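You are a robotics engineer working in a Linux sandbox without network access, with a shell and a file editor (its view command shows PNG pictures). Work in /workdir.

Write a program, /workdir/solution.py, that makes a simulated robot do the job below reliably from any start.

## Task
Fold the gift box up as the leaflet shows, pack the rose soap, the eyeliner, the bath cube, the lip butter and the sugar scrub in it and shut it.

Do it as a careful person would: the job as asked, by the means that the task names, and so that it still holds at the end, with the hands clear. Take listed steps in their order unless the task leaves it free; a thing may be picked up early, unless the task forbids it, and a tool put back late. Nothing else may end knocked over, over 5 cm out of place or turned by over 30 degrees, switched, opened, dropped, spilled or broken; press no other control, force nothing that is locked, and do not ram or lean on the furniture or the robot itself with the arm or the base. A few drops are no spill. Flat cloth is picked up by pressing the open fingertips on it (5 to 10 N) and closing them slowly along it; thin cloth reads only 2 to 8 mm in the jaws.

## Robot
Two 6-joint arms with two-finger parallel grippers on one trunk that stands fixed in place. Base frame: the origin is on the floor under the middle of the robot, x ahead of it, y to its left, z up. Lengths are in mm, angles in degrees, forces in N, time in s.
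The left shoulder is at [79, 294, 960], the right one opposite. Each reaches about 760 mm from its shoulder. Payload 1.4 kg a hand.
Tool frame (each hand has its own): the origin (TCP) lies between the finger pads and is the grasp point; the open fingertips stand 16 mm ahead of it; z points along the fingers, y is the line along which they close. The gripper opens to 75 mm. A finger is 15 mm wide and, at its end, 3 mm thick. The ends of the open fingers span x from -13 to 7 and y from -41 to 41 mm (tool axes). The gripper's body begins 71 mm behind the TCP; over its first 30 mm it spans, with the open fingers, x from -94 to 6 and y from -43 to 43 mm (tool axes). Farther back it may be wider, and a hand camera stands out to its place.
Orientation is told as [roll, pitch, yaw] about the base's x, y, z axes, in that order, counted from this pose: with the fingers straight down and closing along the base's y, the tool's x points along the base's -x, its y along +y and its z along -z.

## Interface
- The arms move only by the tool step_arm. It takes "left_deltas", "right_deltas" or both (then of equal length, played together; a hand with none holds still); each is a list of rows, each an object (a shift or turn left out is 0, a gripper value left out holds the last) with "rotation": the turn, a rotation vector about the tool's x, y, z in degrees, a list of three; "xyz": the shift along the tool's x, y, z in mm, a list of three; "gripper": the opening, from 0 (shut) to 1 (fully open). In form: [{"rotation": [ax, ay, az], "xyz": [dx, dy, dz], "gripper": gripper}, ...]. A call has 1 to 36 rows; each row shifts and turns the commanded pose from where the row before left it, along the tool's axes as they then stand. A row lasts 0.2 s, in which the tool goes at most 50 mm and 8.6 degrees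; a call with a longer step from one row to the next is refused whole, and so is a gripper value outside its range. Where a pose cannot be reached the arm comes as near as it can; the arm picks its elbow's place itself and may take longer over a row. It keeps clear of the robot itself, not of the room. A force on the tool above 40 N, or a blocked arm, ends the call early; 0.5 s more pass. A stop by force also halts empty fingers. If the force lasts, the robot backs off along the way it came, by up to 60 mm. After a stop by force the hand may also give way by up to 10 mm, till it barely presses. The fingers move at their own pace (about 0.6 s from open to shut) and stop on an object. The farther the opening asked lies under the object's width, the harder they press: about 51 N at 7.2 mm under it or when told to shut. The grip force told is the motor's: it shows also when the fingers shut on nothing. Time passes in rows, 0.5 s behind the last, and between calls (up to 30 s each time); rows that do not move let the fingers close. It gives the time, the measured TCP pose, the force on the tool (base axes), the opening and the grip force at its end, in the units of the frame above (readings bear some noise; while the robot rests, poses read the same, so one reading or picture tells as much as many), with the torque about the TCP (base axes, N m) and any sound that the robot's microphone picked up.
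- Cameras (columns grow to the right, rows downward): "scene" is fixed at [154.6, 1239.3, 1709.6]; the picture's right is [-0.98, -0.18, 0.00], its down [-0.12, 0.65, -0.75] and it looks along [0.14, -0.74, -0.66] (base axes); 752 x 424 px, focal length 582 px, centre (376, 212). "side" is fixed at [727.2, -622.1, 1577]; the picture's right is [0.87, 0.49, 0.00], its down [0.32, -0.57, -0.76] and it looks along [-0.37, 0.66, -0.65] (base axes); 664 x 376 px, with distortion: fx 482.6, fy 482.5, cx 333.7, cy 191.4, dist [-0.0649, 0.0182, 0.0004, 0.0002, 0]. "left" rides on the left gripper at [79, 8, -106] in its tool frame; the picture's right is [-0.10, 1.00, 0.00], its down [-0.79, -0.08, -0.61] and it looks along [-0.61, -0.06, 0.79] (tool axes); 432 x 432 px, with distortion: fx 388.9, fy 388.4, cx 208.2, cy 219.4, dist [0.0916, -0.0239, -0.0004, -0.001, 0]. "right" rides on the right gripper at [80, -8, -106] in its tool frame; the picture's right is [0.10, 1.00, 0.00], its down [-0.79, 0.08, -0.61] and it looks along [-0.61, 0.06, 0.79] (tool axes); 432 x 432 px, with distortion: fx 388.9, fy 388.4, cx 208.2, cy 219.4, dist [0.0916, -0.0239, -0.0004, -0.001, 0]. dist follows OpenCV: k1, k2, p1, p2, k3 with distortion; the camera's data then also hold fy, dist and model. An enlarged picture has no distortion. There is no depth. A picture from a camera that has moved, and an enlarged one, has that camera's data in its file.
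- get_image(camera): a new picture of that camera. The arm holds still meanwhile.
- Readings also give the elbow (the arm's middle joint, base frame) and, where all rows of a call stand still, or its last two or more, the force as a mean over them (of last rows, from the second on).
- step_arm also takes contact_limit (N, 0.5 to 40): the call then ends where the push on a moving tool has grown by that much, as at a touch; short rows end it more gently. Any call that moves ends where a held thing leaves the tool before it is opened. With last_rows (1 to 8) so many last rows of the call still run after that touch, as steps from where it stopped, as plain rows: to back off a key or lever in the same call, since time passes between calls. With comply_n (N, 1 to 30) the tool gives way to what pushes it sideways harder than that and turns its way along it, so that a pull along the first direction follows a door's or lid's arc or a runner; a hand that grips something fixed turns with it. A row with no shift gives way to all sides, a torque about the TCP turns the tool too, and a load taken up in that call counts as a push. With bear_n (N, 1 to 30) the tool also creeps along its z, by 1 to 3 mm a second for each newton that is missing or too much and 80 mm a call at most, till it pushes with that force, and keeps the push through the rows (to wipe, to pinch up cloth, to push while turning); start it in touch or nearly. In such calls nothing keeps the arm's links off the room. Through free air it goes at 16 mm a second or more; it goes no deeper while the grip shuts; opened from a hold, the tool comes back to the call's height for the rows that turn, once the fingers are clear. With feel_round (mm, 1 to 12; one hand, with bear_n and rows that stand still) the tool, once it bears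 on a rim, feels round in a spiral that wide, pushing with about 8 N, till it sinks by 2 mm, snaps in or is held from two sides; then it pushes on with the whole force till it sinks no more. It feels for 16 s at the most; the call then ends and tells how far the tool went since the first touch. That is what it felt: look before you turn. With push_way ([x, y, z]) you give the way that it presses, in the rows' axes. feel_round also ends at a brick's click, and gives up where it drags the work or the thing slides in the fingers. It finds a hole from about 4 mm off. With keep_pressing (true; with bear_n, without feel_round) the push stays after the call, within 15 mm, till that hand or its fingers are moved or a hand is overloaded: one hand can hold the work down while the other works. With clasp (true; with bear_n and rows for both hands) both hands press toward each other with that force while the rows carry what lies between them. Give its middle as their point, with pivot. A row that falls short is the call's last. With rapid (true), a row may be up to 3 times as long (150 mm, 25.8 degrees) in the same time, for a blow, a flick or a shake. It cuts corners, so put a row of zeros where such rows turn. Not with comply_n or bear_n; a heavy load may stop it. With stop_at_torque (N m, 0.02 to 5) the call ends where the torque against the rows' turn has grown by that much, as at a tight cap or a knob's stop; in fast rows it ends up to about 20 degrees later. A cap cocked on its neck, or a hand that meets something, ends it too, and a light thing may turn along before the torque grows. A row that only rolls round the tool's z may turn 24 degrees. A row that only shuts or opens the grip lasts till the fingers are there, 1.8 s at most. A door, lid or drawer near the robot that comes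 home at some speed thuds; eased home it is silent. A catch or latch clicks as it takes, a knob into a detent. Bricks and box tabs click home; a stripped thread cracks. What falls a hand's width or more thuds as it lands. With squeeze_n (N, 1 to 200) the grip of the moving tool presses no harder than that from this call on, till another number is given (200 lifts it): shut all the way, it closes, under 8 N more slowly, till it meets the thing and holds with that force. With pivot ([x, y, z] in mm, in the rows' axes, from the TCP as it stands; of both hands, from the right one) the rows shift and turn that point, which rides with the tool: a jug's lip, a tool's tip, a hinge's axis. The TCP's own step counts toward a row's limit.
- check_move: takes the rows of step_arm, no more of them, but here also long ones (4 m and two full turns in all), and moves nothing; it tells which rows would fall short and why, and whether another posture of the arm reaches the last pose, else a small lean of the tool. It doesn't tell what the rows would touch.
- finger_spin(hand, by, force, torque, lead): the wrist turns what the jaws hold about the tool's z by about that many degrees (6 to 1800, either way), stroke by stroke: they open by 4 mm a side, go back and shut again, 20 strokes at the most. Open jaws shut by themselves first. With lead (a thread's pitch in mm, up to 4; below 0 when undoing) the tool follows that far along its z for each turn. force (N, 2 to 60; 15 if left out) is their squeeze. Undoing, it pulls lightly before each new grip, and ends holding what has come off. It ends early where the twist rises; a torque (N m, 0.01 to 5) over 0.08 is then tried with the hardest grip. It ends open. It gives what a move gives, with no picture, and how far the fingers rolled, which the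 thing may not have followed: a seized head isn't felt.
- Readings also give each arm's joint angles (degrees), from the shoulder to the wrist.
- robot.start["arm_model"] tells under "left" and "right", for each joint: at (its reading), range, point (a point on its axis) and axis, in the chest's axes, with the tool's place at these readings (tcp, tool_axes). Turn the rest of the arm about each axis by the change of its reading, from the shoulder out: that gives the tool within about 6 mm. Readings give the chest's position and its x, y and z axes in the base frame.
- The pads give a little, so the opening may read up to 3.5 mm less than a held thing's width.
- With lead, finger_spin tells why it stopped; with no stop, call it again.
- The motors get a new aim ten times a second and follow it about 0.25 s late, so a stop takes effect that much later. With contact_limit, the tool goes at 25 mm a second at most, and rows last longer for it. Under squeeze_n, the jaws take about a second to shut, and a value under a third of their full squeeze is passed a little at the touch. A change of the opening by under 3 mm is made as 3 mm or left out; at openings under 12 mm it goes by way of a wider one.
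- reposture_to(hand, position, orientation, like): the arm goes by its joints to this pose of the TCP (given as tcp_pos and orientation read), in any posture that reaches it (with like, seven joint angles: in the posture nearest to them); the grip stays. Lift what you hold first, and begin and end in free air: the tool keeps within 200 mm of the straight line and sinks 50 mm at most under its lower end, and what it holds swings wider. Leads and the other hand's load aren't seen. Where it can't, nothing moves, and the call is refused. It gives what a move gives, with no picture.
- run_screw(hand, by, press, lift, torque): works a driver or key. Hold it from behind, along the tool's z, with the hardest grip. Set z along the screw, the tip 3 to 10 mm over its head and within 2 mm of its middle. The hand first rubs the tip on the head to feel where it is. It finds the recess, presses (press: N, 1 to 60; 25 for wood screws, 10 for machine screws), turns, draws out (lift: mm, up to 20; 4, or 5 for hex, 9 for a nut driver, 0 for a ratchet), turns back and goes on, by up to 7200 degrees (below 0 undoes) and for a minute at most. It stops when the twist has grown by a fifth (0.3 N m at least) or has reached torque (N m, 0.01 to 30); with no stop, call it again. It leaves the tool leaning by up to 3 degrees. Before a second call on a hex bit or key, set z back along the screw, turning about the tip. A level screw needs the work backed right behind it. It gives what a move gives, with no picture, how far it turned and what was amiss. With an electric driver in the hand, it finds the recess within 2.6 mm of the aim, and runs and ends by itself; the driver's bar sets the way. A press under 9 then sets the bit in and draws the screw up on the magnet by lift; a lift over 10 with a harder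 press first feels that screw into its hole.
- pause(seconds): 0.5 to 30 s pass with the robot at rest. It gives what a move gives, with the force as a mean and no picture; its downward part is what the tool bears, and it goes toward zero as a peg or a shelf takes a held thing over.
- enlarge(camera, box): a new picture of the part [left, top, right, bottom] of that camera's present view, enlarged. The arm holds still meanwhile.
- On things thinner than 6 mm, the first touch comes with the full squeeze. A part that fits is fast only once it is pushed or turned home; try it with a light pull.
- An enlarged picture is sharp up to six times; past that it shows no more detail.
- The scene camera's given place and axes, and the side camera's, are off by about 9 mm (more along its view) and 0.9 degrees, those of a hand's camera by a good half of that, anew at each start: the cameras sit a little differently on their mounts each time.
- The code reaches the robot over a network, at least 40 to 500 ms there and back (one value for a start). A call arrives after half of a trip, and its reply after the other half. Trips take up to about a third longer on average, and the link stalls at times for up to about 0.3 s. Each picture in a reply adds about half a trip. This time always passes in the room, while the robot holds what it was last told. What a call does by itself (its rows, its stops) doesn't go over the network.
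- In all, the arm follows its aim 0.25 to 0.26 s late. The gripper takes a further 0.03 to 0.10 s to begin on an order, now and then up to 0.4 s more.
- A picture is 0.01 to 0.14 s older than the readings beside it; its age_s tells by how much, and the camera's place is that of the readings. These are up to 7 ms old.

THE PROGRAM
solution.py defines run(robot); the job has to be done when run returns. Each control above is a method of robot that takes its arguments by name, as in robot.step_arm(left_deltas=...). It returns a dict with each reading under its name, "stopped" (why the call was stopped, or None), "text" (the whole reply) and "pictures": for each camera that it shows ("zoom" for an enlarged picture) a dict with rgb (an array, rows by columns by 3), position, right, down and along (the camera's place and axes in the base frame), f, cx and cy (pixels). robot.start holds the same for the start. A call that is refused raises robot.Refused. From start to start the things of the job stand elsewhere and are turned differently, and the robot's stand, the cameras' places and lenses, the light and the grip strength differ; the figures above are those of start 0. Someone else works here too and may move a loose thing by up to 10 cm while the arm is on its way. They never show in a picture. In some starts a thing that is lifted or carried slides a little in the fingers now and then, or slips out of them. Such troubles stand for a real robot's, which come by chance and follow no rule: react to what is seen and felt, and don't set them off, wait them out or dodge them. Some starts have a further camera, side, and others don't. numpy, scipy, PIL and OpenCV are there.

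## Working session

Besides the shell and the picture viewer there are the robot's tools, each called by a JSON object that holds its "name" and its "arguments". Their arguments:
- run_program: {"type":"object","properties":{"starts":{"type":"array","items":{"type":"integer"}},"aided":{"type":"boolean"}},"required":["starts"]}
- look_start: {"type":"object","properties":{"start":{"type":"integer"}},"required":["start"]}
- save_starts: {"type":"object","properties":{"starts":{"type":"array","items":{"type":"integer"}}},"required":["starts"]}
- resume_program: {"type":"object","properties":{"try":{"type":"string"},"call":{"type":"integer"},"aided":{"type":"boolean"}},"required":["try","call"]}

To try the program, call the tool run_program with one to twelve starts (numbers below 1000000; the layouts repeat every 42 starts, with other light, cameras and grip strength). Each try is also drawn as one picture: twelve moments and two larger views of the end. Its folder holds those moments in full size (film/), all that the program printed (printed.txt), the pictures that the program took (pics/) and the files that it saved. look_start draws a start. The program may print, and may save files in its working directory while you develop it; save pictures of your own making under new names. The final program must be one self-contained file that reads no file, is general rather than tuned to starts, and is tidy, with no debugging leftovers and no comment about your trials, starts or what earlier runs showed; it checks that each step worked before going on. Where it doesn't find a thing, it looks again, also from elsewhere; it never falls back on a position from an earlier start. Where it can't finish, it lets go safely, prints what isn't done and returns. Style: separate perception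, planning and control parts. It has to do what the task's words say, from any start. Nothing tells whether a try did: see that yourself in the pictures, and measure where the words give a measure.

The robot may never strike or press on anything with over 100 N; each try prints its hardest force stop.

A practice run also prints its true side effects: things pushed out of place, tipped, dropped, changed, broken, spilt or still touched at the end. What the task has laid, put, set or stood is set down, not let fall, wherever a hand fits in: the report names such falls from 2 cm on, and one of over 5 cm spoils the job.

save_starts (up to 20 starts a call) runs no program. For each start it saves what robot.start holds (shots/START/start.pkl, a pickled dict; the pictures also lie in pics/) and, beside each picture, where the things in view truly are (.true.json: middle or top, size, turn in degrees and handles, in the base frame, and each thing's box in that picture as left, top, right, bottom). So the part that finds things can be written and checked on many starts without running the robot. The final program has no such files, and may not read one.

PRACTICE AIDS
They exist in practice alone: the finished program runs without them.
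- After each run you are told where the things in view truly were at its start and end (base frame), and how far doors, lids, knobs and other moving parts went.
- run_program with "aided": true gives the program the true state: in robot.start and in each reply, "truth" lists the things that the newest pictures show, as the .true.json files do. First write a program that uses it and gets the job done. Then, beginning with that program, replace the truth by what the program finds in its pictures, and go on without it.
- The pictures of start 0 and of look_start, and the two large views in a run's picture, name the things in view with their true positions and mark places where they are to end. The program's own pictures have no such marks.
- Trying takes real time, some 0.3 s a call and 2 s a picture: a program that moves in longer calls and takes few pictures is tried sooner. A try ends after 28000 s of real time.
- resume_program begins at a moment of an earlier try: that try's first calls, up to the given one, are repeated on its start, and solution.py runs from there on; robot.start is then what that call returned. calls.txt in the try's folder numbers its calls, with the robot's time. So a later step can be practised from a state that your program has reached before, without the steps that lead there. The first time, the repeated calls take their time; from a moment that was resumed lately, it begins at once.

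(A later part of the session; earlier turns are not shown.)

```bash
cd /workdir && ls src dev2 && wc -l src/* && cat src/d_views.py
```

```text
dev2:
all.py
common.py
harness.py
mk.py
r1.py
x1.py
x10.py
x11.py
x2.py
x3.py
x4.py
x5.py
x6.py
x7.py
x8.py
x9.py
y1.py

src:
a_geometry.py
b_robot.py
c_box.py
d_views.py
e_belief.py
f_things.py
g_paths.py
h_folds.py
i_pairs.py
j_lid.py
k_hands.py
m_job.py
   206 src/a_geometry.py
   188 src/b_robot.py
   238 src/c_box.py
   214 src/d_views.py
   248 src/e_belief.py
    93 src/f_things.py
   176 src/g_paths.py
   218 src/h_folds.py
   184 src/i_pairs.py
   429 src/j_lid.py
   171 src/k_hands.py
   510 src/m_job.py
  2875 total


# ======================================================================================
# Perception: pictures
# ======================================================================================

FINGER_CORNERS = np.array([[9, -2, 3], [9, 5, 3], [-9, -2, 3], [-9, 5, 3], [9, 29, -62], [-58, -2, -54], [-96, -2, -78],
                           [-96, 24, -78], [9, -2, -80], [9, 30, -80]], float)
FINGERTIP = np.array([7.0, 1.5, 0.0])
PINK = np.array([1, -2, 1], np.float32)


def between(values, low, high, soft):
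    """1 well inside a range, 0 well outside it."""
    return np.clip(np.minimum(values - low, high - values) / soft + 0.5, 0, 1)


class View:
    """A picture with what the robot's joints and jaws read when it was taken."""

    def __init__(self, name, picture, postures, openings):
        self.name, self.told, self.postures, self.openings = name, Camera.of(picture), postures, openings
        if name in SIGN:
            hand = hand_pose(name, postures[name])
            self.mount = Pose((self.told.position - hand.point) @ hand.axes, hand.axes.T @ self.told.axes)
        self.rgb = cv2.GaussianBlur(picture["rgb"].astype(np.float32), (0, 0), 0.8)
        self.tone = np.ascontiguousarray(self.rgb[..., 2])
        glare = np.clip((self.tone - 205) / 50, 0, 1) * (self.rgb[..., 0] > 242)
        self.pinkness = cv2.blur(np.log(self.rgb + 8) @ PINK + 0.2 * glare * (self.rgb[..., 1] < 0.93 * self.tone), (3, 3))
        relative = (self.rgb + 8) / cv2.GaussianBlur(self.rgb + 8, (0, 0), 4)
        self.detail = np.dstack([relative @ PINK, relative[..., 1]])
        self.free = np.ones_like(self.tone)

    def camera(self, errors):
        """The camera as it truly stands, and the twist (turn, shift) by which each error moves it.

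        A camera has six errors of its mount: shift and turn. A hand's camera has its arm's errors before these.
        """
        camera, twists = self.told, []
        if self.name in SIGN:
            model, posture = ArmModel(self.name, errors), self.postures[self.name]
            pose = model.pose(posture)
            camera, twists = camera.placed(pose.at(self.mount.point), pose.axes @ self.mount.axes), model.twists(posture)
        camera = camera.nudged(errors[-6:])
        twists += [[0, 0, 0, *axis] for axis in camera.axes.T]
        twists += [np.radians([*axis, *cross(camera.position, axis)]) for axis in camera.axes.T]
        return camera, np.array(twists)

    def moved(self, postures):
        """The view that this hand's camera would have with the arms in other postures, for planning."""
        view = copy.copy(self)
        view.postures = postures
        return view

    def mask_robot(self, camera, models):
        """Mark the pixels that the robot may cover."""
        self.free = np.ones_like(self.tone)
        for side, model in models.items():
            if side == self.name:
                pose = model.pose(self.postures[side])
                for jaw in (-1, 1):
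                    corners = (FINGER_CORNERS + Y * self.openings[side] / 2) * [1, jaw, 1] @ pose.axes.T + pose.point
                    outline = cv2.convexHull(camera.project(corners).astype(np.int32))
                    cv2.fillConvexPoly(self.free, outline, 0)
                    cv2.polylines(self.free, [outline], True, 0, 8)
                self.free[-int(0.2 * camera.size[1]):] = 0
                continue
            centres = model.spheres(self.postures[side], self.openings[side])
            for pixel, depth, radius in zip(camera.project(centres), camera.depth(centres), RADII):
                if depth > 40:
                    cv2.circle(self.free, pixel.astype(int), int((radius + 10) * camera.focal[0] / depth), 0, -1)

    def usable(self, camera, pixels):
        return camera.shows(pixels) & (sample_image(self.free, pixels) > 0.99)

    def contrast(self, edges, pixels, normals, shifts):
        """How well the picture shows some edges when they are shifted along their normals: about 1 where it does."""
        places = pixels[:, None] + shifts[..., None] * normals[:, None]
        taps = np.array([[s * normals + t * normals[:, ::-1] * [1, -1] for t in (-2.5, 0, 2.5)] for s in (-1.3, 1.3)])
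        before, after = sample_image(self.detail, places + taps[..., None, :]).mean(1)
        weights = np.stack([5 * (edges.kind != SHADE), edges.shade * np.choose(edges.kind, (2, 0, 3))], 1)
        card = between(sample_image(self.pinkness, places - 3.5 * normals[:, None]), 0.3, np.inf, 0.14)
        return ((before - after) * weights[:, None]).sum(-1) * card

    def fingertip(self, pixel):
        """The end of a finger that stands dark against the card near a pixel, or None."""
        left, top = np.maximum(np.round(pixel).astype(int) - 28, 0)
        tone, pinkness = (image[top:top + 56, left:left + 56] for image in (self.tone, self.pinkness))
        card = (pinkness > 0.33) & (tone > 75)
        if not card[:4].all() or card[:40, [0, -1]].mean() < 0.9:
            return None
        level = (np.median(tone[:4]) + tone.min()) / 2
        count, labels = cv2.connectedComponents((tone < level).astype(np.uint8))
        rows, columns = np.nonzero(labels)
        if count != 2 or not 6 < rows.min() < 44:
            return None
        end = rows < rows.min() + 4
        return np.array([left + columns[end].mean(), top + rows.min() - 0.5])


def rim_points(corners, inset, count=14):
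    """Pairs of points just inside and just outside a convex outline."""
    inside, outside = [], []
    for a, b in zip(corners, np.roll(corners, -1, 0)):
        along, inward = unit(b - a), corners.mean(0) - a
        inward = unit(inward - along * (inward @ along))
        points = a + np.outer((np.arange(count) + 0.5) / count, b - a)
        inside.append(points + inset * inward)
        outside.append(points - inset * inward)
    return np.vstack(inside), np.vstack(outside)


def outline_scores(view, camera, image, inside, outside, places, cap=1.0):
    """For each place of a rigid thing, how much higher the image is inside its outline than outside: -1 to 1."""
    a, b = (camera.project(put(points, places)) for points in (inside, outside))
    step = np.clip((sample_image(image, a) - sample_image(image, b)) / cap, -1, 1)
    return (step * view.usable(camera, a) * view.usable(camera, b)).mean(1)


def _edge_samples():
    """Rows of panel, point, outward direction and crease (0 for a cut edge), every 6 mm along all edges."""
    rows = []

    def add(name, line, outward_of, crease=0):
        for a, b in zip(map(flat, line), map(flat, line[1:])):
            outward = unit(cross(b - a, UP))
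            outward *= np.sign(outward @ outward_of(a))
            count = max(1, round(np.linalg.norm(b - a) / 6))
            rows.extend((INDEX[name], a + (b - a) * (i + 0.5) / count, outward, crease) for i in range(count))

    for name, panel in PANELS.items():
        middle = flat(np.mean(panel.outline, 0))
        for line in panel.cut:
            add(name, line, lambda point: point - middle)
        if panel.parent:
            add(name, panel.outline[:2], lambda point: -flat(panel.outward), INDEX[name])
            add(panel.parent, panel.outline[:2], lambda point: flat(panel.outward), INDEX[name])
    for slot in SLOTS:
        add("base", slot + slot[:1], lambda point: flat(np.mean(slot, 0)) - point)
    return [np.array(column) for column in zip(*rows)]


EDGE_PANEL, EDGE_POINT, EDGE_OUTWARD, EDGE_CREASE = _edge_samples()
BELOW = np.eye(len(NAMES), dtype=bool)  # BELOW[a, b]: panel b moves with the crease of panel a
for _name in NAMES[1:]:
    BELOW[:, INDEX[_name]] |= BELOW[:, INDEX[PANELS[_name].parent]]
OUTLINE, CUT_FACE, SHADE = range(3)


@dataclass
class Edges:
    """Places where a camera should see a face of the card end: against the room, at a cut face, or against a darker face.

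    The less a face looks upward, the darker it is; `shade` tells by how much the far side of an edge is darker.
    """
    panel: np.ndarray
    points: np.ndarray
    away: np.ndarray
    kind: np.ndarray
    shade: np.ndarray
    cut: np.ndarray

    @classmethod
    def of(cls, box, eye, panels=None):
        chosen = slice(None) if panels is None else panels[EDGE_PANEL]
        panel, cut = EDGE_PANEL[chosen], EDGE_CREASE[chosen] == 0
        inner = np.sign(box.in_panels(eye[None])[:, 2])
        faces = box.rotations[:, :, 2] * inner
        outward, face = np.einsum("nij,nj->ni", box.rotations[panel], EDGE_OUTWARD[chosen]), faces[panel]
        mitre = np.tan(np.radians(np.r_[0, np.clip(box.values[3:], 0, 110)] / 2))[EDGE_CREASE[chosen], None] * CARD / 2
        middle = box.carry(panel, EDGE_POINT[chosen]) - outward * mitre * np.where(inner[panel] > 0, 1, -0.4)
        sight = unit(eye - middle)
        facing, cut_seen = (face * sight).sum(1), (outward * sight).sum(1) * cut
        away = unit(outward * facing[:, None] - face * (outward * sight).sum(1, keepdims=True) + 1e-9)
        near, far = middle + face * CARD / 2, middle - face * CARD / 2
        within = box.crossings(eye, near - 1.2 * away)
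        beyond = box.crossings(eye, np.where(cut_seen[:, None] > 0, far, near) + away * (2.5 - cut[:, None]))
        open_air, gap = np.isinf(beyond.min(0)), beyond.min(0)
        shown = (within.argmin(0) == panel) & np.isfinite(within.min(0)) & ((gap > 0) | ~cut & (gap > -12))
        behind = np.where(open_air, 0, faces[beyond.argmin(0), 2].clip(0))
        shade, slot, strip = face[:, 2].clip(0) - behind, cut & (panel == 0), cut_seen > 0.35
        kind = np.select([slot, open_air, strip], [SHADE, OUTLINE, CUT_FACE], SHADE)
        shade = np.select([slot, strip], [1, face[:, 2].clip(0)], shade)
        first = shown & ((kind != SHADE) | (np.where(cut, np.abs(shade), shade) > 0.3))
        second = strip & ~slot & ~open_air & (gap > 1) & (box.crossings(eye, middle + outward).min(0) > -2)
        parts = ((panel, panel), (near, far), (away, -away), (kind, 0 * kind + CUT_FACE), (shade, behind), (cut, cut))
        return cls(*[np.concatenate([a[first], b[second]]) for a, b in parts])

    def only(self, keep):
        return Edges(*[values[keep] for values in vars(self).values()])

    def seen(self, view, camera):
        """The edges that lie in the picture, their pixels and normals there, and how far they move there for each mm."""
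        pixels = camera.project(self.points)
        keep = view.usable(camera, pixels) & (camera.depth(self.points) > 40)
        edges = self.only(keep)
        slopes = (camera.project(edges.points[:, None] + np.eye(3)) - pixels[keep, None]).transpose(0, 2, 1)
        normals = unit(np.einsum("nij,nj->ni", slopes, edges.away) + 1e-9)
        return edges, pixels[keep], normals, np.einsum("ni,nij->nj", normals, slopes)


def box_twists(box):
    """The twist by which each of the box's values moves the panels below it."""
    twists = [[0, 0, 0, *X], [0, 0, 0, *Y], np.radians([*UP, *cross(box.centre, UP)])]
    for name in NAMES[1:]:
        panel = PANELS[name]
        axis = box.rotations[INDEX[name]] @ cross(flat(panel.outward), UP)
        twists.append(np.radians([*axis, *cross(box.on(name, *panel.hinge), axis)]))
    return np.array(twists)


def twist_slopes(points, gradients, twists):
    """Change of measurements with given gradients when their points are moved by each twist."""
    return np.hstack([np.cross(points, gradients), gradients]) @ twists.T
```

```bash
cd /workdir && cat src/m_job.py | head -420
```

```text
# ======================================================================================
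# Control: looking and moving about
# ======================================================================================

FAINT_SIGHT, PLAIN_SIGHT = 0.45, 0.72
NEAR_LOOK, FAR_LOOK = (210, 300), (260, 380)


def moves_of(plan, work):
    if not plan.moves:
        raise Trouble(f"the hands find no room to {work}")
    return plan.moves


class Worker:
    """Keeps the picture of the table up to date, and brings the hands to where they work."""

    def __init__(self, robot):
        self.belief = Belief()
        self.hands = Hands(robot, self.belief)
        self.gifts, self.leaflet, self.table = all_gifts(), None, None
        self.calibrated, self.busy, self.random = set(), set(), np.random.default_rng(0)

    @property
    def box(self):
        return self.belief.box

    @property
    def idle(self):
        return [side for side in SIGN if side not in self.busy]

    @property
    def world(self):
        return World(self.box, self.leaflet, [gift for gift in self.gifts if gift.place is not None],
                     {side: self.belief.model(side) for side in SIGN}, {side: self.hands.posture(side) for side in SIGN},
                     dict(self.hands.jaws), {side: 0 if side in self.calibrated else 20 for side in SIGN}, self.table)

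    def travel(self, side, posture, opening):
        for _ in range(3):
            path = self.world.route(side, posture, max(opening, self.hands.jaws[side]))
            if path and self.hands.travel(side, path, opening):
                return
            if not path and posture is not PARKED and OTHER[side] in self.idle:
                self.park(OTHER[side])
        raise Trouble(f"the {side} arm finds no free way")

    def park(self, side):
        self.travel(side, PARKED, self.hands.jaws[side])

    def make_way(self, side, steps):
        """Park the other arm if it is idle and near some steps of this one."""
        world, other = self.world, OTHER[side]
        spheres = world.models[other].spheres(world.postures[other], JAWS)
        if other in self.idle and (between_arms(world.spheres(side, steps), spheres) - RADII).min() < 15:
            self.park(other)

    def go(self, side, step):
        self.make_way(side, [step])
        self.travel(side, self.belief.model(side).posture(step.pose, exact=True), step.opening)

    def approach(self, move):
        self.make_way(move.side, move.key_steps())
        self.go(move.side, move.hover)
        self.busy.add(move.side)

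    def begin(self, move):
        self.approach(move)
        self.hands.settle(move.side, move.hover, 2.0)
        if not self.hands.move(move.side, move.steps[0]):
            raise Trouble(f"the {move.side} hand met something")

    def work(self, ways, **options):
        if not self.hands.insist(ways, **options):
            raise Trouble(f"the {' and '.join(ways)} hand was stopped")

    def let_go(self, side, gap=0.0, way=UP * HOVER):
        """Stop pressing, open the jaws by a gap, and draw the hand back."""
        step = self.hands.step(side)
        if gap:
            step = replace(step, opening=min(self.hands.width(side) + gap, JAWS))
        self.hands.insist({side: [step, step, step] + step.line(step.shifted(way), 4)}, squeeze_n=200)
        self.busy.discard(side)

    def release(self):
        """Let go with each hand that is at work."""
        for side in sorted(self.busy):
            self.let_go(side, 25 * (self.hands.width(side) > 1), HOVER * unit(UP - self.hands.pose(side).axes[:, 2]))

    def withdraw(self):
        for side in SIGN:
            self.park(side)

    def look(self, name):
        """Fit the box to a new picture; tells whether it fits."""
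        border = 10 + 2 * self.belief.doubts()[0]
        frame = None if name in SIGN else self.belief.camera(self.hands.samples[name]).frame(self.box.corners(), max(border, 25))
        return self.belief.update(self.hands.picture(name, frame)) > GOOD_FIT

    def look_well(self, sides, distances, stretched=False):
        """Look at the box from where one of some hands learns most, if need be with a nearly stretched arm."""
        world, options = self.world, []
        for side in sides:
            for posture in lookouts(world, side, self.box.corners(), distances, self.random):
                gain = self.belief.promise(self.hands.samples[side].moved({**world.postures, side: posture}))
                options.append((gain - 0.02 * world.effort(side, posture) - stretched * posture[2], side, posture))
        if not options:
            return False
        _, side, posture = max(options, key=lambda option: option[0])
        self.travel(side, posture, JAWS)
        return self.look(side)

    def inspect(self):
        """Look at the box till its place and its creases are known. Creases that weren't worked on may stay hidden.

        Where a few pictures don't settle it, the search begins anew, wider and with the arms out of the way.
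        """
        belief = self.belief
        worked = belief.doubts()[3:] > 3
        for attempt in range(12):
            if attempt in (4, 8):
                belief.expect(shift=5 * attempt)
                self.withdraw()
            if attempt % 4 == 0:
                self.look("scene")
            if (self.look_well(self.idle, (220, 380)) and belief.doubts()[:3].max() < 2
                    and (belief.doubts()[3:] * (worked | (attempt < 3))).max() < min(3 + attempt, DOUBT)):
                return belief.drop_doubts()
        raise Trouble("the box can't be made out")

    def find_box(self):
        """Find the blank and the leaflet, and learn how the arms and cameras truly stand."""
        scene = self.hands.picture("scene")
        self.belief.mask(scene)
        self.leaflet = find_leaflet(scene, self.belief.camera(scene))[0]
        for name in ("scene", "left", "right"):
            view = scene if name == "scene" else self.hands.picture(name)
            if self.belief.find_blank(view) > 0.1 and self.belief.update(view) > GOOD_FIT:
                break
        else:
            raise Trouble("the blank can't be seen")
        for side in SIGN:
            if sum(self.look_well([side], (190, 330), stretched=look == 5) for look in range(6)) < 3:
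                raise Trouble(f"the {side} camera can't make the blank out")
            self.calibrated.add(side)
            self.park(side)
        self.look("scene")
        later = self.hands.picture("scene")
        self.belief.mask(later)
        self.leaflet = max((find_leaflet(view, self.belief.camera(view)) for view in (scene, later)), key=lambda found: found[1])[0]


# ======================================================================================
# Control: the gifts
# ======================================================================================

class Carrier(Worker):
    """Finds the gifts and carries them."""

    def sight(self, gift, view):
        self.belief.mask(view)
        return find_gift(view, self.belief.camera(view), gift, self.world)

    def spot(self, gift, view):
        """Take a gift's place from a picture if it plainly shows there."""
        score, place, level = self.sight(gift, view)
        if score > PLAIN_SIGHT:
            gift.found(place, level)
        return score > PLAIN_SIGHT

    def look_down(self, point, distances):
        """A picture of a point and what is around it, from as steeply above as a hand can take it; or None."""
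        world, options = self.world, []
        for side in self.idle:
            for posture in lookouts(world, side, [point], distances, self.random):
                eye = world.models[side].pose(posture).at(LENS[side])
                shown = np.mean(world.box.crossings(eye, point + grid((0, 0, 0), (25, 25, 0), (25, 25, 1))).min(0) > 0)
                options.append((unit(eye - point)[2] + shown - 0.002 * world.effort(side, posture), side, posture))
        if not options:
            return None
        _, side, posture = max(options, key=lambda option: option[0])
        self.travel(side, posture, JAWS)
        return self.hands.picture(side)

    def hints(self, gift):
        """Where to look for a gift, and from how far: where the scene camera shows it, where it last lay, then all around."""
        for last in (gift.place, None):
            score, place, _ = self.sight(gift, self.hands.picture("scene"))
            yield from ((point, NEAR_LOOK) for point in (place if score > FAINT_SIGHT else None, last) if point is not None)
            self.withdraw()
        around = grid((470, -60, 0), (190, 280, 0), (127, 140, 1)) + flat(self.random.uniform(-50, 50, 2))
        first = self.box.at(0, -300) if gift.place is None else gift.place
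        yield from ((point, FAR_LOOK) for point in sorted(around, key=lambda point: np.linalg.norm(point - flat(first))))

    def seek(self, gift):
        """Find a gift with a hand's camera. What shows off the point looked at is looked at once more, from another side."""
        for point, first in self.hints(gift):
            for distances in (first, NEAR_LOOK):
                view = self.look_down(flat(point, TABLE_Z + 22), distances)
                score, place, level = self.sight(gift, view) if view else (0, None, None)
                if score < FAINT_SIGHT:
                    break
                if score > PLAIN_SIGHT and np.linalg.norm((place - point)[:2]) < 30:
                    return gift.found(place, level)
                point = place
        raise Trouble(f"the {gift.name} can't be found")

    def find_gifts(self):
        """Find the gifts that aren't packed; the black one last, as the others may be taken for it."""
        for gift in sorted(self.gifts, key=lambda gift: gift.hues is None):
            if gift.level == TABLE_Z:
                self.seek(gift)
        self.table = self.table or Table(self.box, self.leaflet, self.gifts)

    def recover(self):
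        """See how things stand after a step has gone wrong."""
        self.withdraw()
        if self.table:
            self.belief.expect()
            self.inspect()
            with contextlib.suppress(Trouble):
                self.find_gifts()

    def reach_for(self, gift, goals, level):
        """Bring a hand over a gift, following it if it has been moved; gives the plan to carry it from there."""
        for attempt in range(6):
            plan = plan_carry(self.world, gift, goals, level)
            if plan is None:
                raise Trouble(f"the hands find no way to carry the {gift.name}")
            grip, before = plan[0], gift.place
            self.make_way(grip.side, plan[2])
            self.go(grip.side, grip.lookout)
            seen = self.spot(gift, self.hands.picture(grip.side))
            if not seen:
                self.seek(gift)
            if np.abs(gift.place - before).max() < 10 + 6 * attempt and (plan := best_carry(self.world, [(0, grip)], goals, level)):
                if not seen:
                    self.make_way(grip.side, plan[2])
                    self.go(grip.side, grip.lookout)
                return plan
        raise Trouble(f"the {gift.name} doesn't stay in its place")

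    def carry(self, gift, goals, level):
        """Take a gift to one of some places, or back if the way is barred; set it down, and see where it lies."""
        grip, place, steps = self.reach_for(gift, goals, level)
        side, hands, around = grip.side, self.hands, grip.around(9)
        shut, least = replace(around, opening=0), grip.width - 8
        self.busy.add(side)
        hands.move(side, around.shifted(UP * 24))
        hands.settle(side, around.shifted(UP * 24))
        gift.set_down = False
        if hands.move(side, around, 8) and hands.follow({side: [shut] * 2}, squeeze_n=14) and hands.width(side) > least:
            if not hands.follow({side: steps[:-1]}) and hands.width(side) > least:
                steps, place, level = steps[hands.progress::-1] + [shut], grip.place, gift.level
                hands.follow({side: steps[:-1]})
            if hands.width(side) > least:
                hands.touch(side, steps[-1])
                gift.place, gift.level, gift.set_down = place, level, True
        self.let_go(side, 9)
        if not (gift.set_down and hands.move(side, replace(grip, skew=0).lookout) and self.spot(gift, hands.picture(side))):
            self.seek(gift)

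    def clear(self, boxes, spheres):
        """Set the gifts aside that lie in the way of some work; gives those that have to stay."""
        for _ in range(2 * len(self.gifts)):
            errand = next_aside(self.world, in_the_way(self.gifts, boxes, spheres), boxes, spheres)
            if not errand:
                break
            self.carry(*errand)
        return in_the_way(self.gifts, boxes, spheres)

    def pack(self):
        """Lay each gift on its bed, where it is clear of the lid's flaps."""
        carries = dict.fromkeys(self.gifts, 0)
        while errand := next_to_pack(self.world, [gift for gift, count in carries.items()
                                                  if count < 6 and not bedded(self.box, gift, 9 + 3 * count)]):
            carries[errand[0]] += 1
            self.carry(*errand)
        for gift in self.gifts:
            if gift.level == TABLE_Z:
                raise Trouble(f"the {gift.name} can't be laid in the box")


# ======================================================================================
# Control: the box
# ======================================================================================

class Folder(Carrier):
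    """Folds the box and shuts it."""

    def arrange(self, planner, work):
        """Move the box, and the gifts in its way, till a planner finds good moves for some work; gives these."""
        fixed = []
        for attempt in range(6):
            world = self.world
            place, plan = best_place(world, planner, fixed)
            if place is None or attempt > 1 + len(fixed):
                crowded = planner(world)
                if crowded.moves and (attempt > 1 or crowded.cost < plan.cost + 8):
                    return crowded.moves
            spheres = [centres for move in moves_of(plan, work) for centres in world.spheres(move.side, move.key_steps())]
            staying = self.clear([self.box] if place is None else slide(self.box, place), spheres)
            if set(staying) - set(fixed):
                fixed = [gift for gift in self.gifts if gift in fixed + staying]
            elif place is not None:
                self.slide(*moves_of(plan_slide(self.world, place), "slide the box"))
        raise Trouble(f"the hands find no room to {work}")

    def slide(self, move):
        side, steps = move.side, move.steps
        if steps[0].force.any():
            self.approach(move)
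            rise = UP * self.hands.touch(side, steps[0].pressing(NO_FORCE))
            steps = [step.shifted(rise) for step in [steps[0].pressing(steps[0].force * UP)] * 2 + steps]
        else:
            self.begin(move)
            steps = [replace(steps[0], opening=0)] * 2 + steps[1:]
        self.work({side: steps}, squeeze_n=15)
        self.let_go(side, 26)
        self.belief.expect(place=move.boxes[-1].place, shift=17)
        self.inspect()

    def hold(self, hold):
        side, step = hold.side, hold.steps[0]
        self.approach(hold)
        free = step.pressing(NO_FORCE)
        rise = UP * self.hands.touch(side, free)
        self.work({side: free.shifted(rise).line(step.shifted(rise), 4)[1:]})

    def stroke(self, flap, work, misses=0):
        """Make one stroke at a flap, staying at its peak so that the crease sets, and see what it has done."""
        hands = self.hands
        stroke, = self.arrange(lambda world: plan_stroke(world, flap, misses), work)
        side = stroke.side
        self.approach(stroke)
        self.look(side)
        stroke = stroke.renewed(self.box)
        stroke = replace(stroke, hinge=stroke.hinge + UP * hands.touch(side, stroke.start))
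        if hands.insist({side: stroke.press()}, squeeze_n=7) and hands.insist({side: stroke.steps()}, squeeze_n=stroke.squeeze):
            hands.wait(stroke.seconds)
            hands.insist({side: stroke.release()}, squeeze_n=200)
        else:
            here = hands.step(side)
            opened = replace(here, opening=JAWS).shifted(UP * ((JAWS - here.opening) / 2 * abs(here.pose.axes[2, 1]) + 5))
            hands.insist({side: here.line(opened, 5) + opened.line(replace(stroke.hover, opening=JAWS), 6)}, squeeze_n=200)
        self.busy.discard(side)
        self.belief.expect({flap.creases[-1]: stroke.outcome})
        self.inspect()
        return stroke

    def fold(self, name, goal, least):
        """Bend a flap till it rests at its goal, or till more strokes would gain nothing."""
        flap, full_strokes, misses = FLAPS[name], 0, 0
        for _ in range(16):
            angle = flap.angle(self.box)
            if angle >= (goal if full_strokes < 3 else least):
                return
            full_strokes += self.stroke(flap, f"fold the {name} up", misses).peak == flap.peak
            misses += flap.angle(self.box) < angle + 3
        if flap.angle(self.box) < least:
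            raise Trouble(f"the {name} doesn't stay up")

    def fold_sides(self):
        for name in sorted(SIDES, key=lambda name: plan_stroke(self.world, FLAPS[name]).cost):
            self.fold(name, 82, 76)

    def fold_ears(self):
        """Fold the four ears in. The inner wall's edge is eased off the table first, as there is no room for that later."""
        if max(self.box[ear] for ear in EARS[2:]) < 20:
            self.fold("inner", 14, 10)
        for ear in EARS:
            for attempt in itertools.count():
                if self.box[ear] > 72 - 4 * attempt:
                    break
                if attempt == 4:
                    raise Trouble(f"the {ear} doesn't stay in")
                self.push_ear(ear)

    def push_ear(self, ear):
        hold, push = self.arrange(lambda world: plan_ear(world, ear), f"fold the {ear} in")
        wall = PANELS[ear].parent
        self.hold(hold)
        self.begin(push)
        self.belief.expect({ear: (85, 20), wall: (self.box[wall] - 4, 3.5)})
        self.work({push.side: push.steps})
        self.hands.wait(2)
        self.work({push.side: [step.pressing(NO_FORCE) for step in push.steps[-2:-7:-1]]})
        self.let_go(push.side)
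        self.let_go(hold.side)
        self.inspect()

    def roll_front(self):
        """Fold the front wall up and roll it over the ears till its tabs sit in the floor's slots."""
        for attempt in itertools.count():
            if self.box["front"] > 82 and self.box["top"] + self.box["inner"] > 168:
                return
            if attempt == 3:
                raise Trouble("the front wall's tabs don't take")
            for name in SIDES:
                if self.box[name] < 82:
                    self.stroke(replace(FLAPS[name], peak=95), f"set the {name} upright")
            hold, roll = self.arrange(plan_roll, "roll the front wall")
            self.hold(hold)
            self.begin(roll)
            self.belief.expect({name: (angle, 3) for name, angle in zip(FRONT_WALL + SIDES, ROLL[-1][:3] + (88,) * 4)})
            locked = False
            try:
                for first, second in zip(roll.steps, roll.steps[1:]):
                    self.work({roll.side: first.line(second, 4)}, squeeze_n=30)
                self.let_go(hold.side)
                locked = 2 * CARD < self.hands.width(roll.side) and self.lock(roll.side, hold.side)
            finally:
                angles = ((90, 2), (90, 2), (90, 2)) if locked else ((55, 20), (27, 5), (68, 20))
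                self.belief.expect(dict(zip(FRONT_WALL, angles)))
            self.let_go(roll.side, 30 if locked else 52)
            self.inspect()

    def lock(self, pinching, pressing):
        """Press the rolled wall's top down, easing and renewing the pinch on it, till the tabs click."""
```

```bash
cd /workdir && sed -n 420,520p src/m_job.py; cat src/e_belief.py
```

```text
        """Press the rolled wall's top down, easing and renewing the pinch on it, till the tabs click."""
        hands, clicks = self.hands, self.hands.clicks
        self.look(pressing)
        press, = moves_of(plan_one(self.world, ridge_presses(self.box, pressing)), "press the front wall home")
        self.approach(press)
        ridge = press.steps[0].shifted(UP * hands.touch(pressing, press.steps[0]))
        for force in (12, 22, 29, 35, 35, 37):
            if hands.clicks > clicks + 1:
                break
            hands.follow({pressing: [ridge.pressing(-force * UP)] * 4})
            if force > 20:
                hands.grip(pinching, 13, squeeze_n=200)
                hands.grip(pinching, 0)
        self.let_go(pressing)
        self.park(pressing)
        return hands.clicks > clicks

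    def fold_lid_flaps(self):
        for name in WINGS:
            self.fold(name, 83, 79)
        self.fold("tuck", 52, 42)

    def raise_back(self):
        """Lift the lid off the table by its tuck, then push the back wall upright."""
        for attempt in itertools.count():
            box = self.box
            if box["back"] > 37 - 2 * attempt:
                return
            if attempt == 5:
                raise Trouble("the back wall doesn't stay up")
            if swing(box) < 14:
                self.bend(*self.arrange(plan_lift, "lift the lid"), {"back": (20, 8), "lid": (4, 8), "tuck": (box["tuck"] - 3, 4)})
            else:
                self.bend(*self.arrange(plan_back, "push the back wall up"), {"back": (42, 8), "lid": (box["lid"] + 4, 10)})

    def bend(self, hold, move, outcome):
        self.hold(hold)
        self.begin(move)
        self.belief.expect(outcome)
        self.work({move.side: move.steps[:move.peak]}, squeeze_n=15)
        self.hands.wait(4)
        self.work({move.side: move.steps[move.peak:]})
        self.let_go(move.side, move.hover.opening, -60 * move.steps[-1].pose.axes[:, 2])
        self.let_go(hold.side)
        self.inspect()

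    def shut(self):
        """Push the lid over and down while the other hand holds the box and guides the tuck in; see that it stays."""
        for attempt in itertools.count():
            if swing(self.box) > 176:
                return
            if attempt == 3:
                raise Trouble("the lid doesn't stay shut")
            guide, push = self.arrange(plan_shut, "shut the lid")
            self.begin(guide)
            self.begin(push)
            self.belief.expect({"back": (55, 20), "lid": (40, 30), "tuck": (self.box["tuck"], 20)})
            for i in range(0, len(push.steps), 5):
                self.work({move.side: move.steps[i:i + 5] for move in (guide, push)})
            self.hands.wait(4)
            self.belief.expect({name: (90, 2) for name in ("back", "lid", "tuck") + WINGS})
            self.release()
            self.withdraw()
            self.hands.wait(30)
            self.inspect()


# ======================================================================================
# Control: the job
# ======================================================================================

def run(robot):
    folder = Folder(robot)
    tasks = [("find the box", folder.find_box), ("find the gifts", folder.find_gifts), ("fold the sides up", folder.fold_sides),
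             ("fold the ears in", folder.fold_ears), ("roll the front wall", folder.roll_front),
             ("fold the lid's flaps", folder.fold_lid_flaps), ("fold the back wall up", folder.raise_back),
             ("pack the gifts", folder.pack), ("shut the lid", folder.shut), ("draw the hands back", folder.withdraw)]
    for done, (_, task) in enumerate(tasks):
        for attempt in range(4):
            try:
                if attempt:
                    folder.recover()
                task()
                break
            except (Trouble, robot.Refused) as trouble:
                reason = trouble
                folder.release()
        else:
            print(f"Not done: {', '.join(name for name, _ in tasks[done:])}. Reason: {reason}.")
            return
    print("The box is folded, packed and shut.")


# ======================================================================================
# Perception: one estimate of the box and of the errors of arms and cameras
# ======================================================================================

MOUNT_SPREAD, MOUNT_PLAY = [2.5, 3.5, 5.5, 0.4, 0.4, 0.4], [0.15, 0.15, 0.15, 0.02, 0.02, 0.02]
ARM_SPREAD = [10.0, 5.0, 2.5, 0.45, 0.7, 0.6, 0.8, 0.8, 2.6, 1.3, 2.8] + MOUNT_SPREAD
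ARM_PLAY = np.array([0.1, 0.1, 0.1, 0.01, 0.01, 0.1, 0.04, 0.04, 0.1, 0.1, 0.06] + MOUNT_PLAY)
FIXED_SPREAD = [6.0, 6.0, 10.0, 0.7, 0.7, 0.7]
FIXED_PLAY = np.array([0.3, 0.3, 0.5, 0.02, 0.02, 0.02])
BOX_VALUES = 2 + len(NAMES)
_ENDS = np.cumsum([0, BOX_VALUES] + 2 * [len(ARM_SPREAD)] + 2 * [len(FIXED_SPREAD)])
BLOCKS = {name: slice(*_ENDS[i:i + 2]) for i, name in enumerate(("box", "left", "right", "scene", "side"))}
EDGE_STEP = 0.3
GOOD_FIT = 0.6
DOUBT = 6.0
# The angles that are tried for a crease. The low back wall shows little by itself, so it is tried together with the lid.
SWEEPS = {("front",): grid([50], [50], [1.5]),
          ("back", "lid"): np.array([(back, lid) for back, lid in grid((46, 44), (44, 52), (4, 0.9)) if -48 < lid - back < 24])}
SWEEPS.update({(name,): np.arange(-14 if "ear" in name else 0, 126, 2.0)[:, None]
               for name in NAMES[1:] if name not in ("front", "top", "back", "lid")})


class Belief:
    """Mean and covariance, refined with each picture by fitting the box's edges."""

    def __init__(self):
        spread = [200, 200, 40] + [0.2] * (BOX_VALUES - 3) + 2 * ARM_SPREAD + 2 * FIXED_SPREAD
        self.mean, self.covariance = np.zeros(len(spread)), np.diag(np.square(spread))
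        self.evidence, self.support = {}, {}

    @property
    def box(self):
        return Box(self.mean[:BOX_VALUES])

    def spread(self, name):
        return np.sqrt(self.covariance[Box.slot(name), Box.slot(name)])

    def model(self, side):
        return ArmModel(side, self.mean[BLOCKS[side]])

    def camera(self, view):
        return view.camera(self.mean[BLOCKS[view.name]])[0]

    def mask(self, view):
        view.mask_robot(self.camera(view), {side: self.model(side) for side in SIGN})

    def loosen(self, slots, spreads):
        self.covariance[slots, slots] += np.square(spreads)

    def expect_angle(self, name, angle, spread):
        slot = Box.slot(name)
        self.mean[slot] = angle
        self.covariance[slot], self.covariance[:, slot] = 0, 0
        self.loosen(slot, spread)
        self.evidence[name], self.support[name] = 0, 0

    def expect(self, angles=None, place=None, shift=8.0):
        """Allow for what a hand's work may have done to the box; `angles` gives mean and spread for some creases."""
        self.mean[:3] = self.box.place if place is None else place
        self.loosen([0, 1, 2], [shift, shift, 0.35 * shift])
        self.evidence, self.support = {}, {}
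        self.loosen(np.arange(3, BOX_VALUES), np.where(self.mean[3:BOX_VALUES] > 8, 0.7, 0.3))
        for name, (angle, spread) in (angles or {}).items():
            self.expect_angle(name, angle, spread)

    def drop_doubts(self):
        """Take the creases that no picture has shown to be as they were."""
        for name in NAMES[1:]:
            if self.spread(name) > 2.5:
                self.expect_angle(name, self.box[name], 2.5)

    def find_blank(self, view):
        """Search the whole table for the flat blank; tells how well it was found."""
        self.mask(view)
        camera = self.camera(view)
        points, outward = outline_of(Box.blank(0, 0, 0), UP * 1e5, None, 3)
        place, score = np.array([430.0, 200, 0]), 0
        for inset, reach, step in ((22, (240, 360, 180), (30, 30, 9)), (8, (32, 32, 9), (8, 8, 3))):
            places = grid(place, reach, step)
            scores = card_scores(view, camera, points, inset * outward, places)
            place, score = places[scores.argmax()], scores.max()
        self.mean[:3] = place
        return score

    def update(self, view):
        """Fit a picture; gives the share of the expected edges that it shows. A poor fit changes nothing.

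        The box is first searched for, as far as the doubt about it goes.
        """
        self.mask(view)
        block, play = BLOCKS[view.name], ARM_PLAY if view.name in SIGN else FIXED_PLAY
        size, known = len(self.mean), copy.deepcopy(self)
        state = np.concatenate([self.mean, 0 * play])
        state[:3] = self._search_place(view)
        share = 0.0
        for radius in (12, 8, 5, None, 5, 3.5, 3, 3):
            camera, twists = view.camera(state[block] + state[size:])
            box = Box(state[:BOX_VALUES])
            if radius is None:
                state[:BOX_VALUES] = known._search_angles(view, camera, box).values
                continue
            prior = np.concatenate([known.mean, 0 * play])
            weights = linalg.block_diag(np.linalg.inv(known.covariance), np.diag(play**-2))
            edges, pixels, normals, gradients = Edges.of(box, camera.position, known.sure_panels()).seen(view, camera)
            if len(pixels) < 15:
                return 0.0
            offsets, found = self._nearest_steps(view, edges, pixels, normals, radius)
            slopes = np.zeros((len(offsets), len(state)))
            slopes[:, :BOX_VALUES] = twist_slopes(edges.points, gradients, box_twists(box))
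            slopes[:, 3:BOX_VALUES] *= BELOW[1:, edges.panel].T
            slopes[:, block] = slopes[:, size:] = -twist_slopes(edges.points, gradients, twists)
            noise = np.hypot(max(radius / 5, 0.6), np.linalg.norm(gradients, axis=1) * np.where(edges.cut, 0.55 - 0.3 * edges.shade, 0.9))
            tips = self._fingertip_terms(view, camera, twists, state)
            step = np.zeros_like(state)
            for _ in range(5):
                misfit = (offsets - slopes @ step) / noise
                trust = found / (1 + (misfit / 1.5)**2)**2 / noise**2 / 5
                information = weights + slopes.T @ (slopes * trust[:, None]) + tips[0]
                step = np.linalg.solve(information, slopes.T @ (trust * offsets) + tips[1] + weights @ (prior - state))
            state += step
            if radius <= 5:
                share = np.mean(found & (np.abs(misfit) < 2.5)) + 1e-6
        if share > GOOD_FIT:
            self.evidence, self.support = known.evidence, known.support
            self.mean, self.covariance = state[:size], np.linalg.inv(information)[:size, :size]
        return share

    def promise(self, view):
        """How much a view would tell: the gain in information, and more if it shows panels that are in doubt."""
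        block, box = BLOCKS[view.name], self.box
        camera, twists = view.camera(self.mean[block])
        self.mask(view)
        edges, _, _, gradients = Edges.of(box, camera.position).seen(view, camera)
        moving = twist_slopes(edges.points, gradients, box_twists(box))
        moving[:, 3:] *= BELOW[1:, edges.panel].T
        slopes = np.hstack([moving, -twist_slopes(edges.points, gradients, twists)]) / 2
        slots = np.r_[BLOCKS["box"], block]
        play = np.diag(np.r_[np.zeros(BOX_VALUES), ARM_PLAY if view.name in SIGN else FIXED_PLAY]**2)
        gain = np.linalg.slogdet(np.eye(len(slots)) + slopes.T @ slopes @ (self.covariance[np.ix_(slots, slots)] + play))[1]
        gain -= np.linalg.slogdet(np.eye(len(slots)) + slopes.T @ slopes @ play)[1]
        telling = (np.abs(moving[:, 3:]) > 0.25)[edges.cut].sum(0)
        return gain / 2 + 2 * np.tanh(telling / 20)[self.doubts()[3:] > 2].sum()

    def doubts(self):
        """The spread of the box's values, as far as it doesn't come from the errors of arms and cameras."""
        return np.sqrt(np.diag(np.linalg.inv(np.linalg.inv(self.covariance)[:BOX_VALUES, :BOX_VALUES])))

    def sure_panels(self, given=()):
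        doubtful = np.array([False] + [self.spread(name) > DOUBT and name not in given for name in NAMES[1:]])
        return ~BELOW[doubtful].any(0)

    @staticmethod
    def _nearest_steps(view, edges, pixels, normals, radius):
        shifts = np.arange(-radius - 1, radius + 1.1, 0.5)
        contrast = view.contrast(edges, pixels, normals, shifts[None])
        best = np.clip((contrast * np.exp(-0.5 * (shifts / radius)**2)).argmax(1), 1, len(shifts) - 2)
        before, peak, after = (contrast[np.arange(len(best)), best + k] for k in (-1, 0, 1))
        fine = np.clip(0.5 * (before - after) / np.minimum(before - 2 * peak + after, -1e-6), -1, 1)
        return shifts[best] + 0.5 * fine + 0.2, peak > EDGE_STEP

    def _fingertip_terms(self, view, camera, twists, state):
        """What the fingertips in a hand's own picture tell about its camera's mount."""
        information, pull = np.zeros((len(state), len(state))), np.zeros(len(state))
        if view.name in SIGN and view.openings[view.name] > JAWS - 3:
            block = BLOCKS[view.name]
            pose = ArmModel(view.name, state[block] + state[len(self.mean):]).pose(view.postures[view.name])
            for jaw in (-1, 1):
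                tip = pose.at((FINGERTIP + Y * view.openings[view.name] / 2) * [1, jaw, 1])
                pixel = camera.project(tip)
                found = view.fingertip(pixel)
                if found is not None:
                    slopes = np.zeros((2, len(state)))
                    gradients = (camera.project(tip + np.eye(3)) - pixel).T
                    slopes[:, block.stop - 6:block.stop] = -twist_slopes(tip, gradients, twists[-6:])
                    trust = 0.2 / (1 + np.sum((found - pixel)**2) / 100)
                    information += trust * slopes.T @ slopes
                    pull += trust * slopes.T @ (found - pixel)
        return information, pull

    def _search_place(self, view):
        camera, twists = view.camera(self.mean[BLOCKS[view.name]])
        box = self.box
        edges, _, _, gradients = Edges.of(box, camera.position, self.sure_panels()).seen(view, camera)
        if np.sum(edges.kind == OUTLINE) < 15:
            return box.place
        slopes = np.zeros((len(gradients), len(self.mean)))
        slopes[:, :3] = twist_slopes(edges.points, gradients, box_twists(box)[:3])
        slopes[:, BLOCKS[view.name]] = -twist_slopes(edges.points, gradients, twists)
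        doubt = np.sqrt(((slopes @ self.covariance) * slopes).sum(1)) / np.linalg.norm(gradients, axis=1)
        reach = min(2.5 * np.percentile(doubt, 80), 130)
        points, outward = outline_of(box, camera.position, self.sure_panels(), 2)
        place = box.place
        while reach > 3:
            step = max(reach / 6, 2)
            places = grid(place, (reach, reach, min(reach / 3.5, 25)), (step, step, step / 2.5))
            scores = card_scores(view, camera, points, (0.5 * step + 1.5) * outward, places)
            place = places[(scores * (1 - 0.1 * np.linalg.norm((places - place)[:, :2], axis=1) / reach)).argmax()]
            reach = 1.5 * step if step > 2 else 0
        return place

    def _search_angles(self, view, camera, box):
        """Try each crease that is in doubt through its range, and take the angle once the pictures so far agree on one.

        A crease also comes into doubt when the pictures lack its panel's edges.
        """
        for names, angles in SWEEPS.items():
            first, step = names[0], angles[1, -1] - angles[0, -1]
            if not self.sure_panels()[INDEX[PANELS[first].parent]]:
                continue
            if max(map(self.spread, names)) <= DOUBT:
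                self.support[first] = self.support.get(first, 0) + edge_support(view, camera, box, np.isin(NAMES, names))
                if self.support[first] > -6:
                    continue
                for name in names:
                    self.expect_angle(name, box[name], 15)
            panels = self.sure_panels(names)
            self.evidence[first] = self.evidence.get(first, 0) + np.array(
                [edge_support(view, camera, box.bent(dict(zip(names, row))), panels, BELOW[INDEX[first]]) for row in angles])
            whole, own = self.evidence[first].T
            scores = whole - np.minimum(sum(((column - box[name]) / self.spread(name))**2 for name, column in zip(names, angles.T)), 5)
            likely = scores > scores.max() - 4
            if own[scores.argmax()] > 4 and np.ptp(angles[likely], axis=0).max() < 10.5 * step:
                found = dict(zip(names, np.average(angles, 0, np.exp(scores - scores.max()) * likely)))
                for name, angle in found.items():
                    self.expect_angle(name, angle, 2.5 * step)
                box = box.bent(found)
        return box


def outline_of(box, eye, panels, stride):
    """Points on the box's outline against the room, and the directions out of it, in the box's own axes."""
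    edges = Edges.of(box, eye, panels)
    edges = edges.only(np.flatnonzero(edges.kind == OUTLINE)[::stride])
    return box.local(edges.points) + UP * TABLE_Z, edges.away @ box.axes


def card_scores(view, camera, points, outward, places):
    return outline_scores(view, camera, view.pinkness.clip(0.2, 0.5), points - outward, points + outward, places, 0.25)


def edge_support(view, camera, box, panels, part=None):
    """How many more of the edges of some panels a picture shows than it lacks."""
    edges, pixels, normals, gradients = Edges.of(box, camera.position, panels).seen(view, camera)
    shifts = np.outer(0.7 + 1.2 * np.linalg.norm(gradients, axis=1), np.linspace(-1, 1, 5))
    shown = np.clip(view.contrast(edges, pixels, normals, shifts).max(1) / (2 * EDGE_STEP), 0, 1) - 0.55
    return shown.sum() if part is None else (shown.sum(), shown[part[edges.panel]].sum())
```

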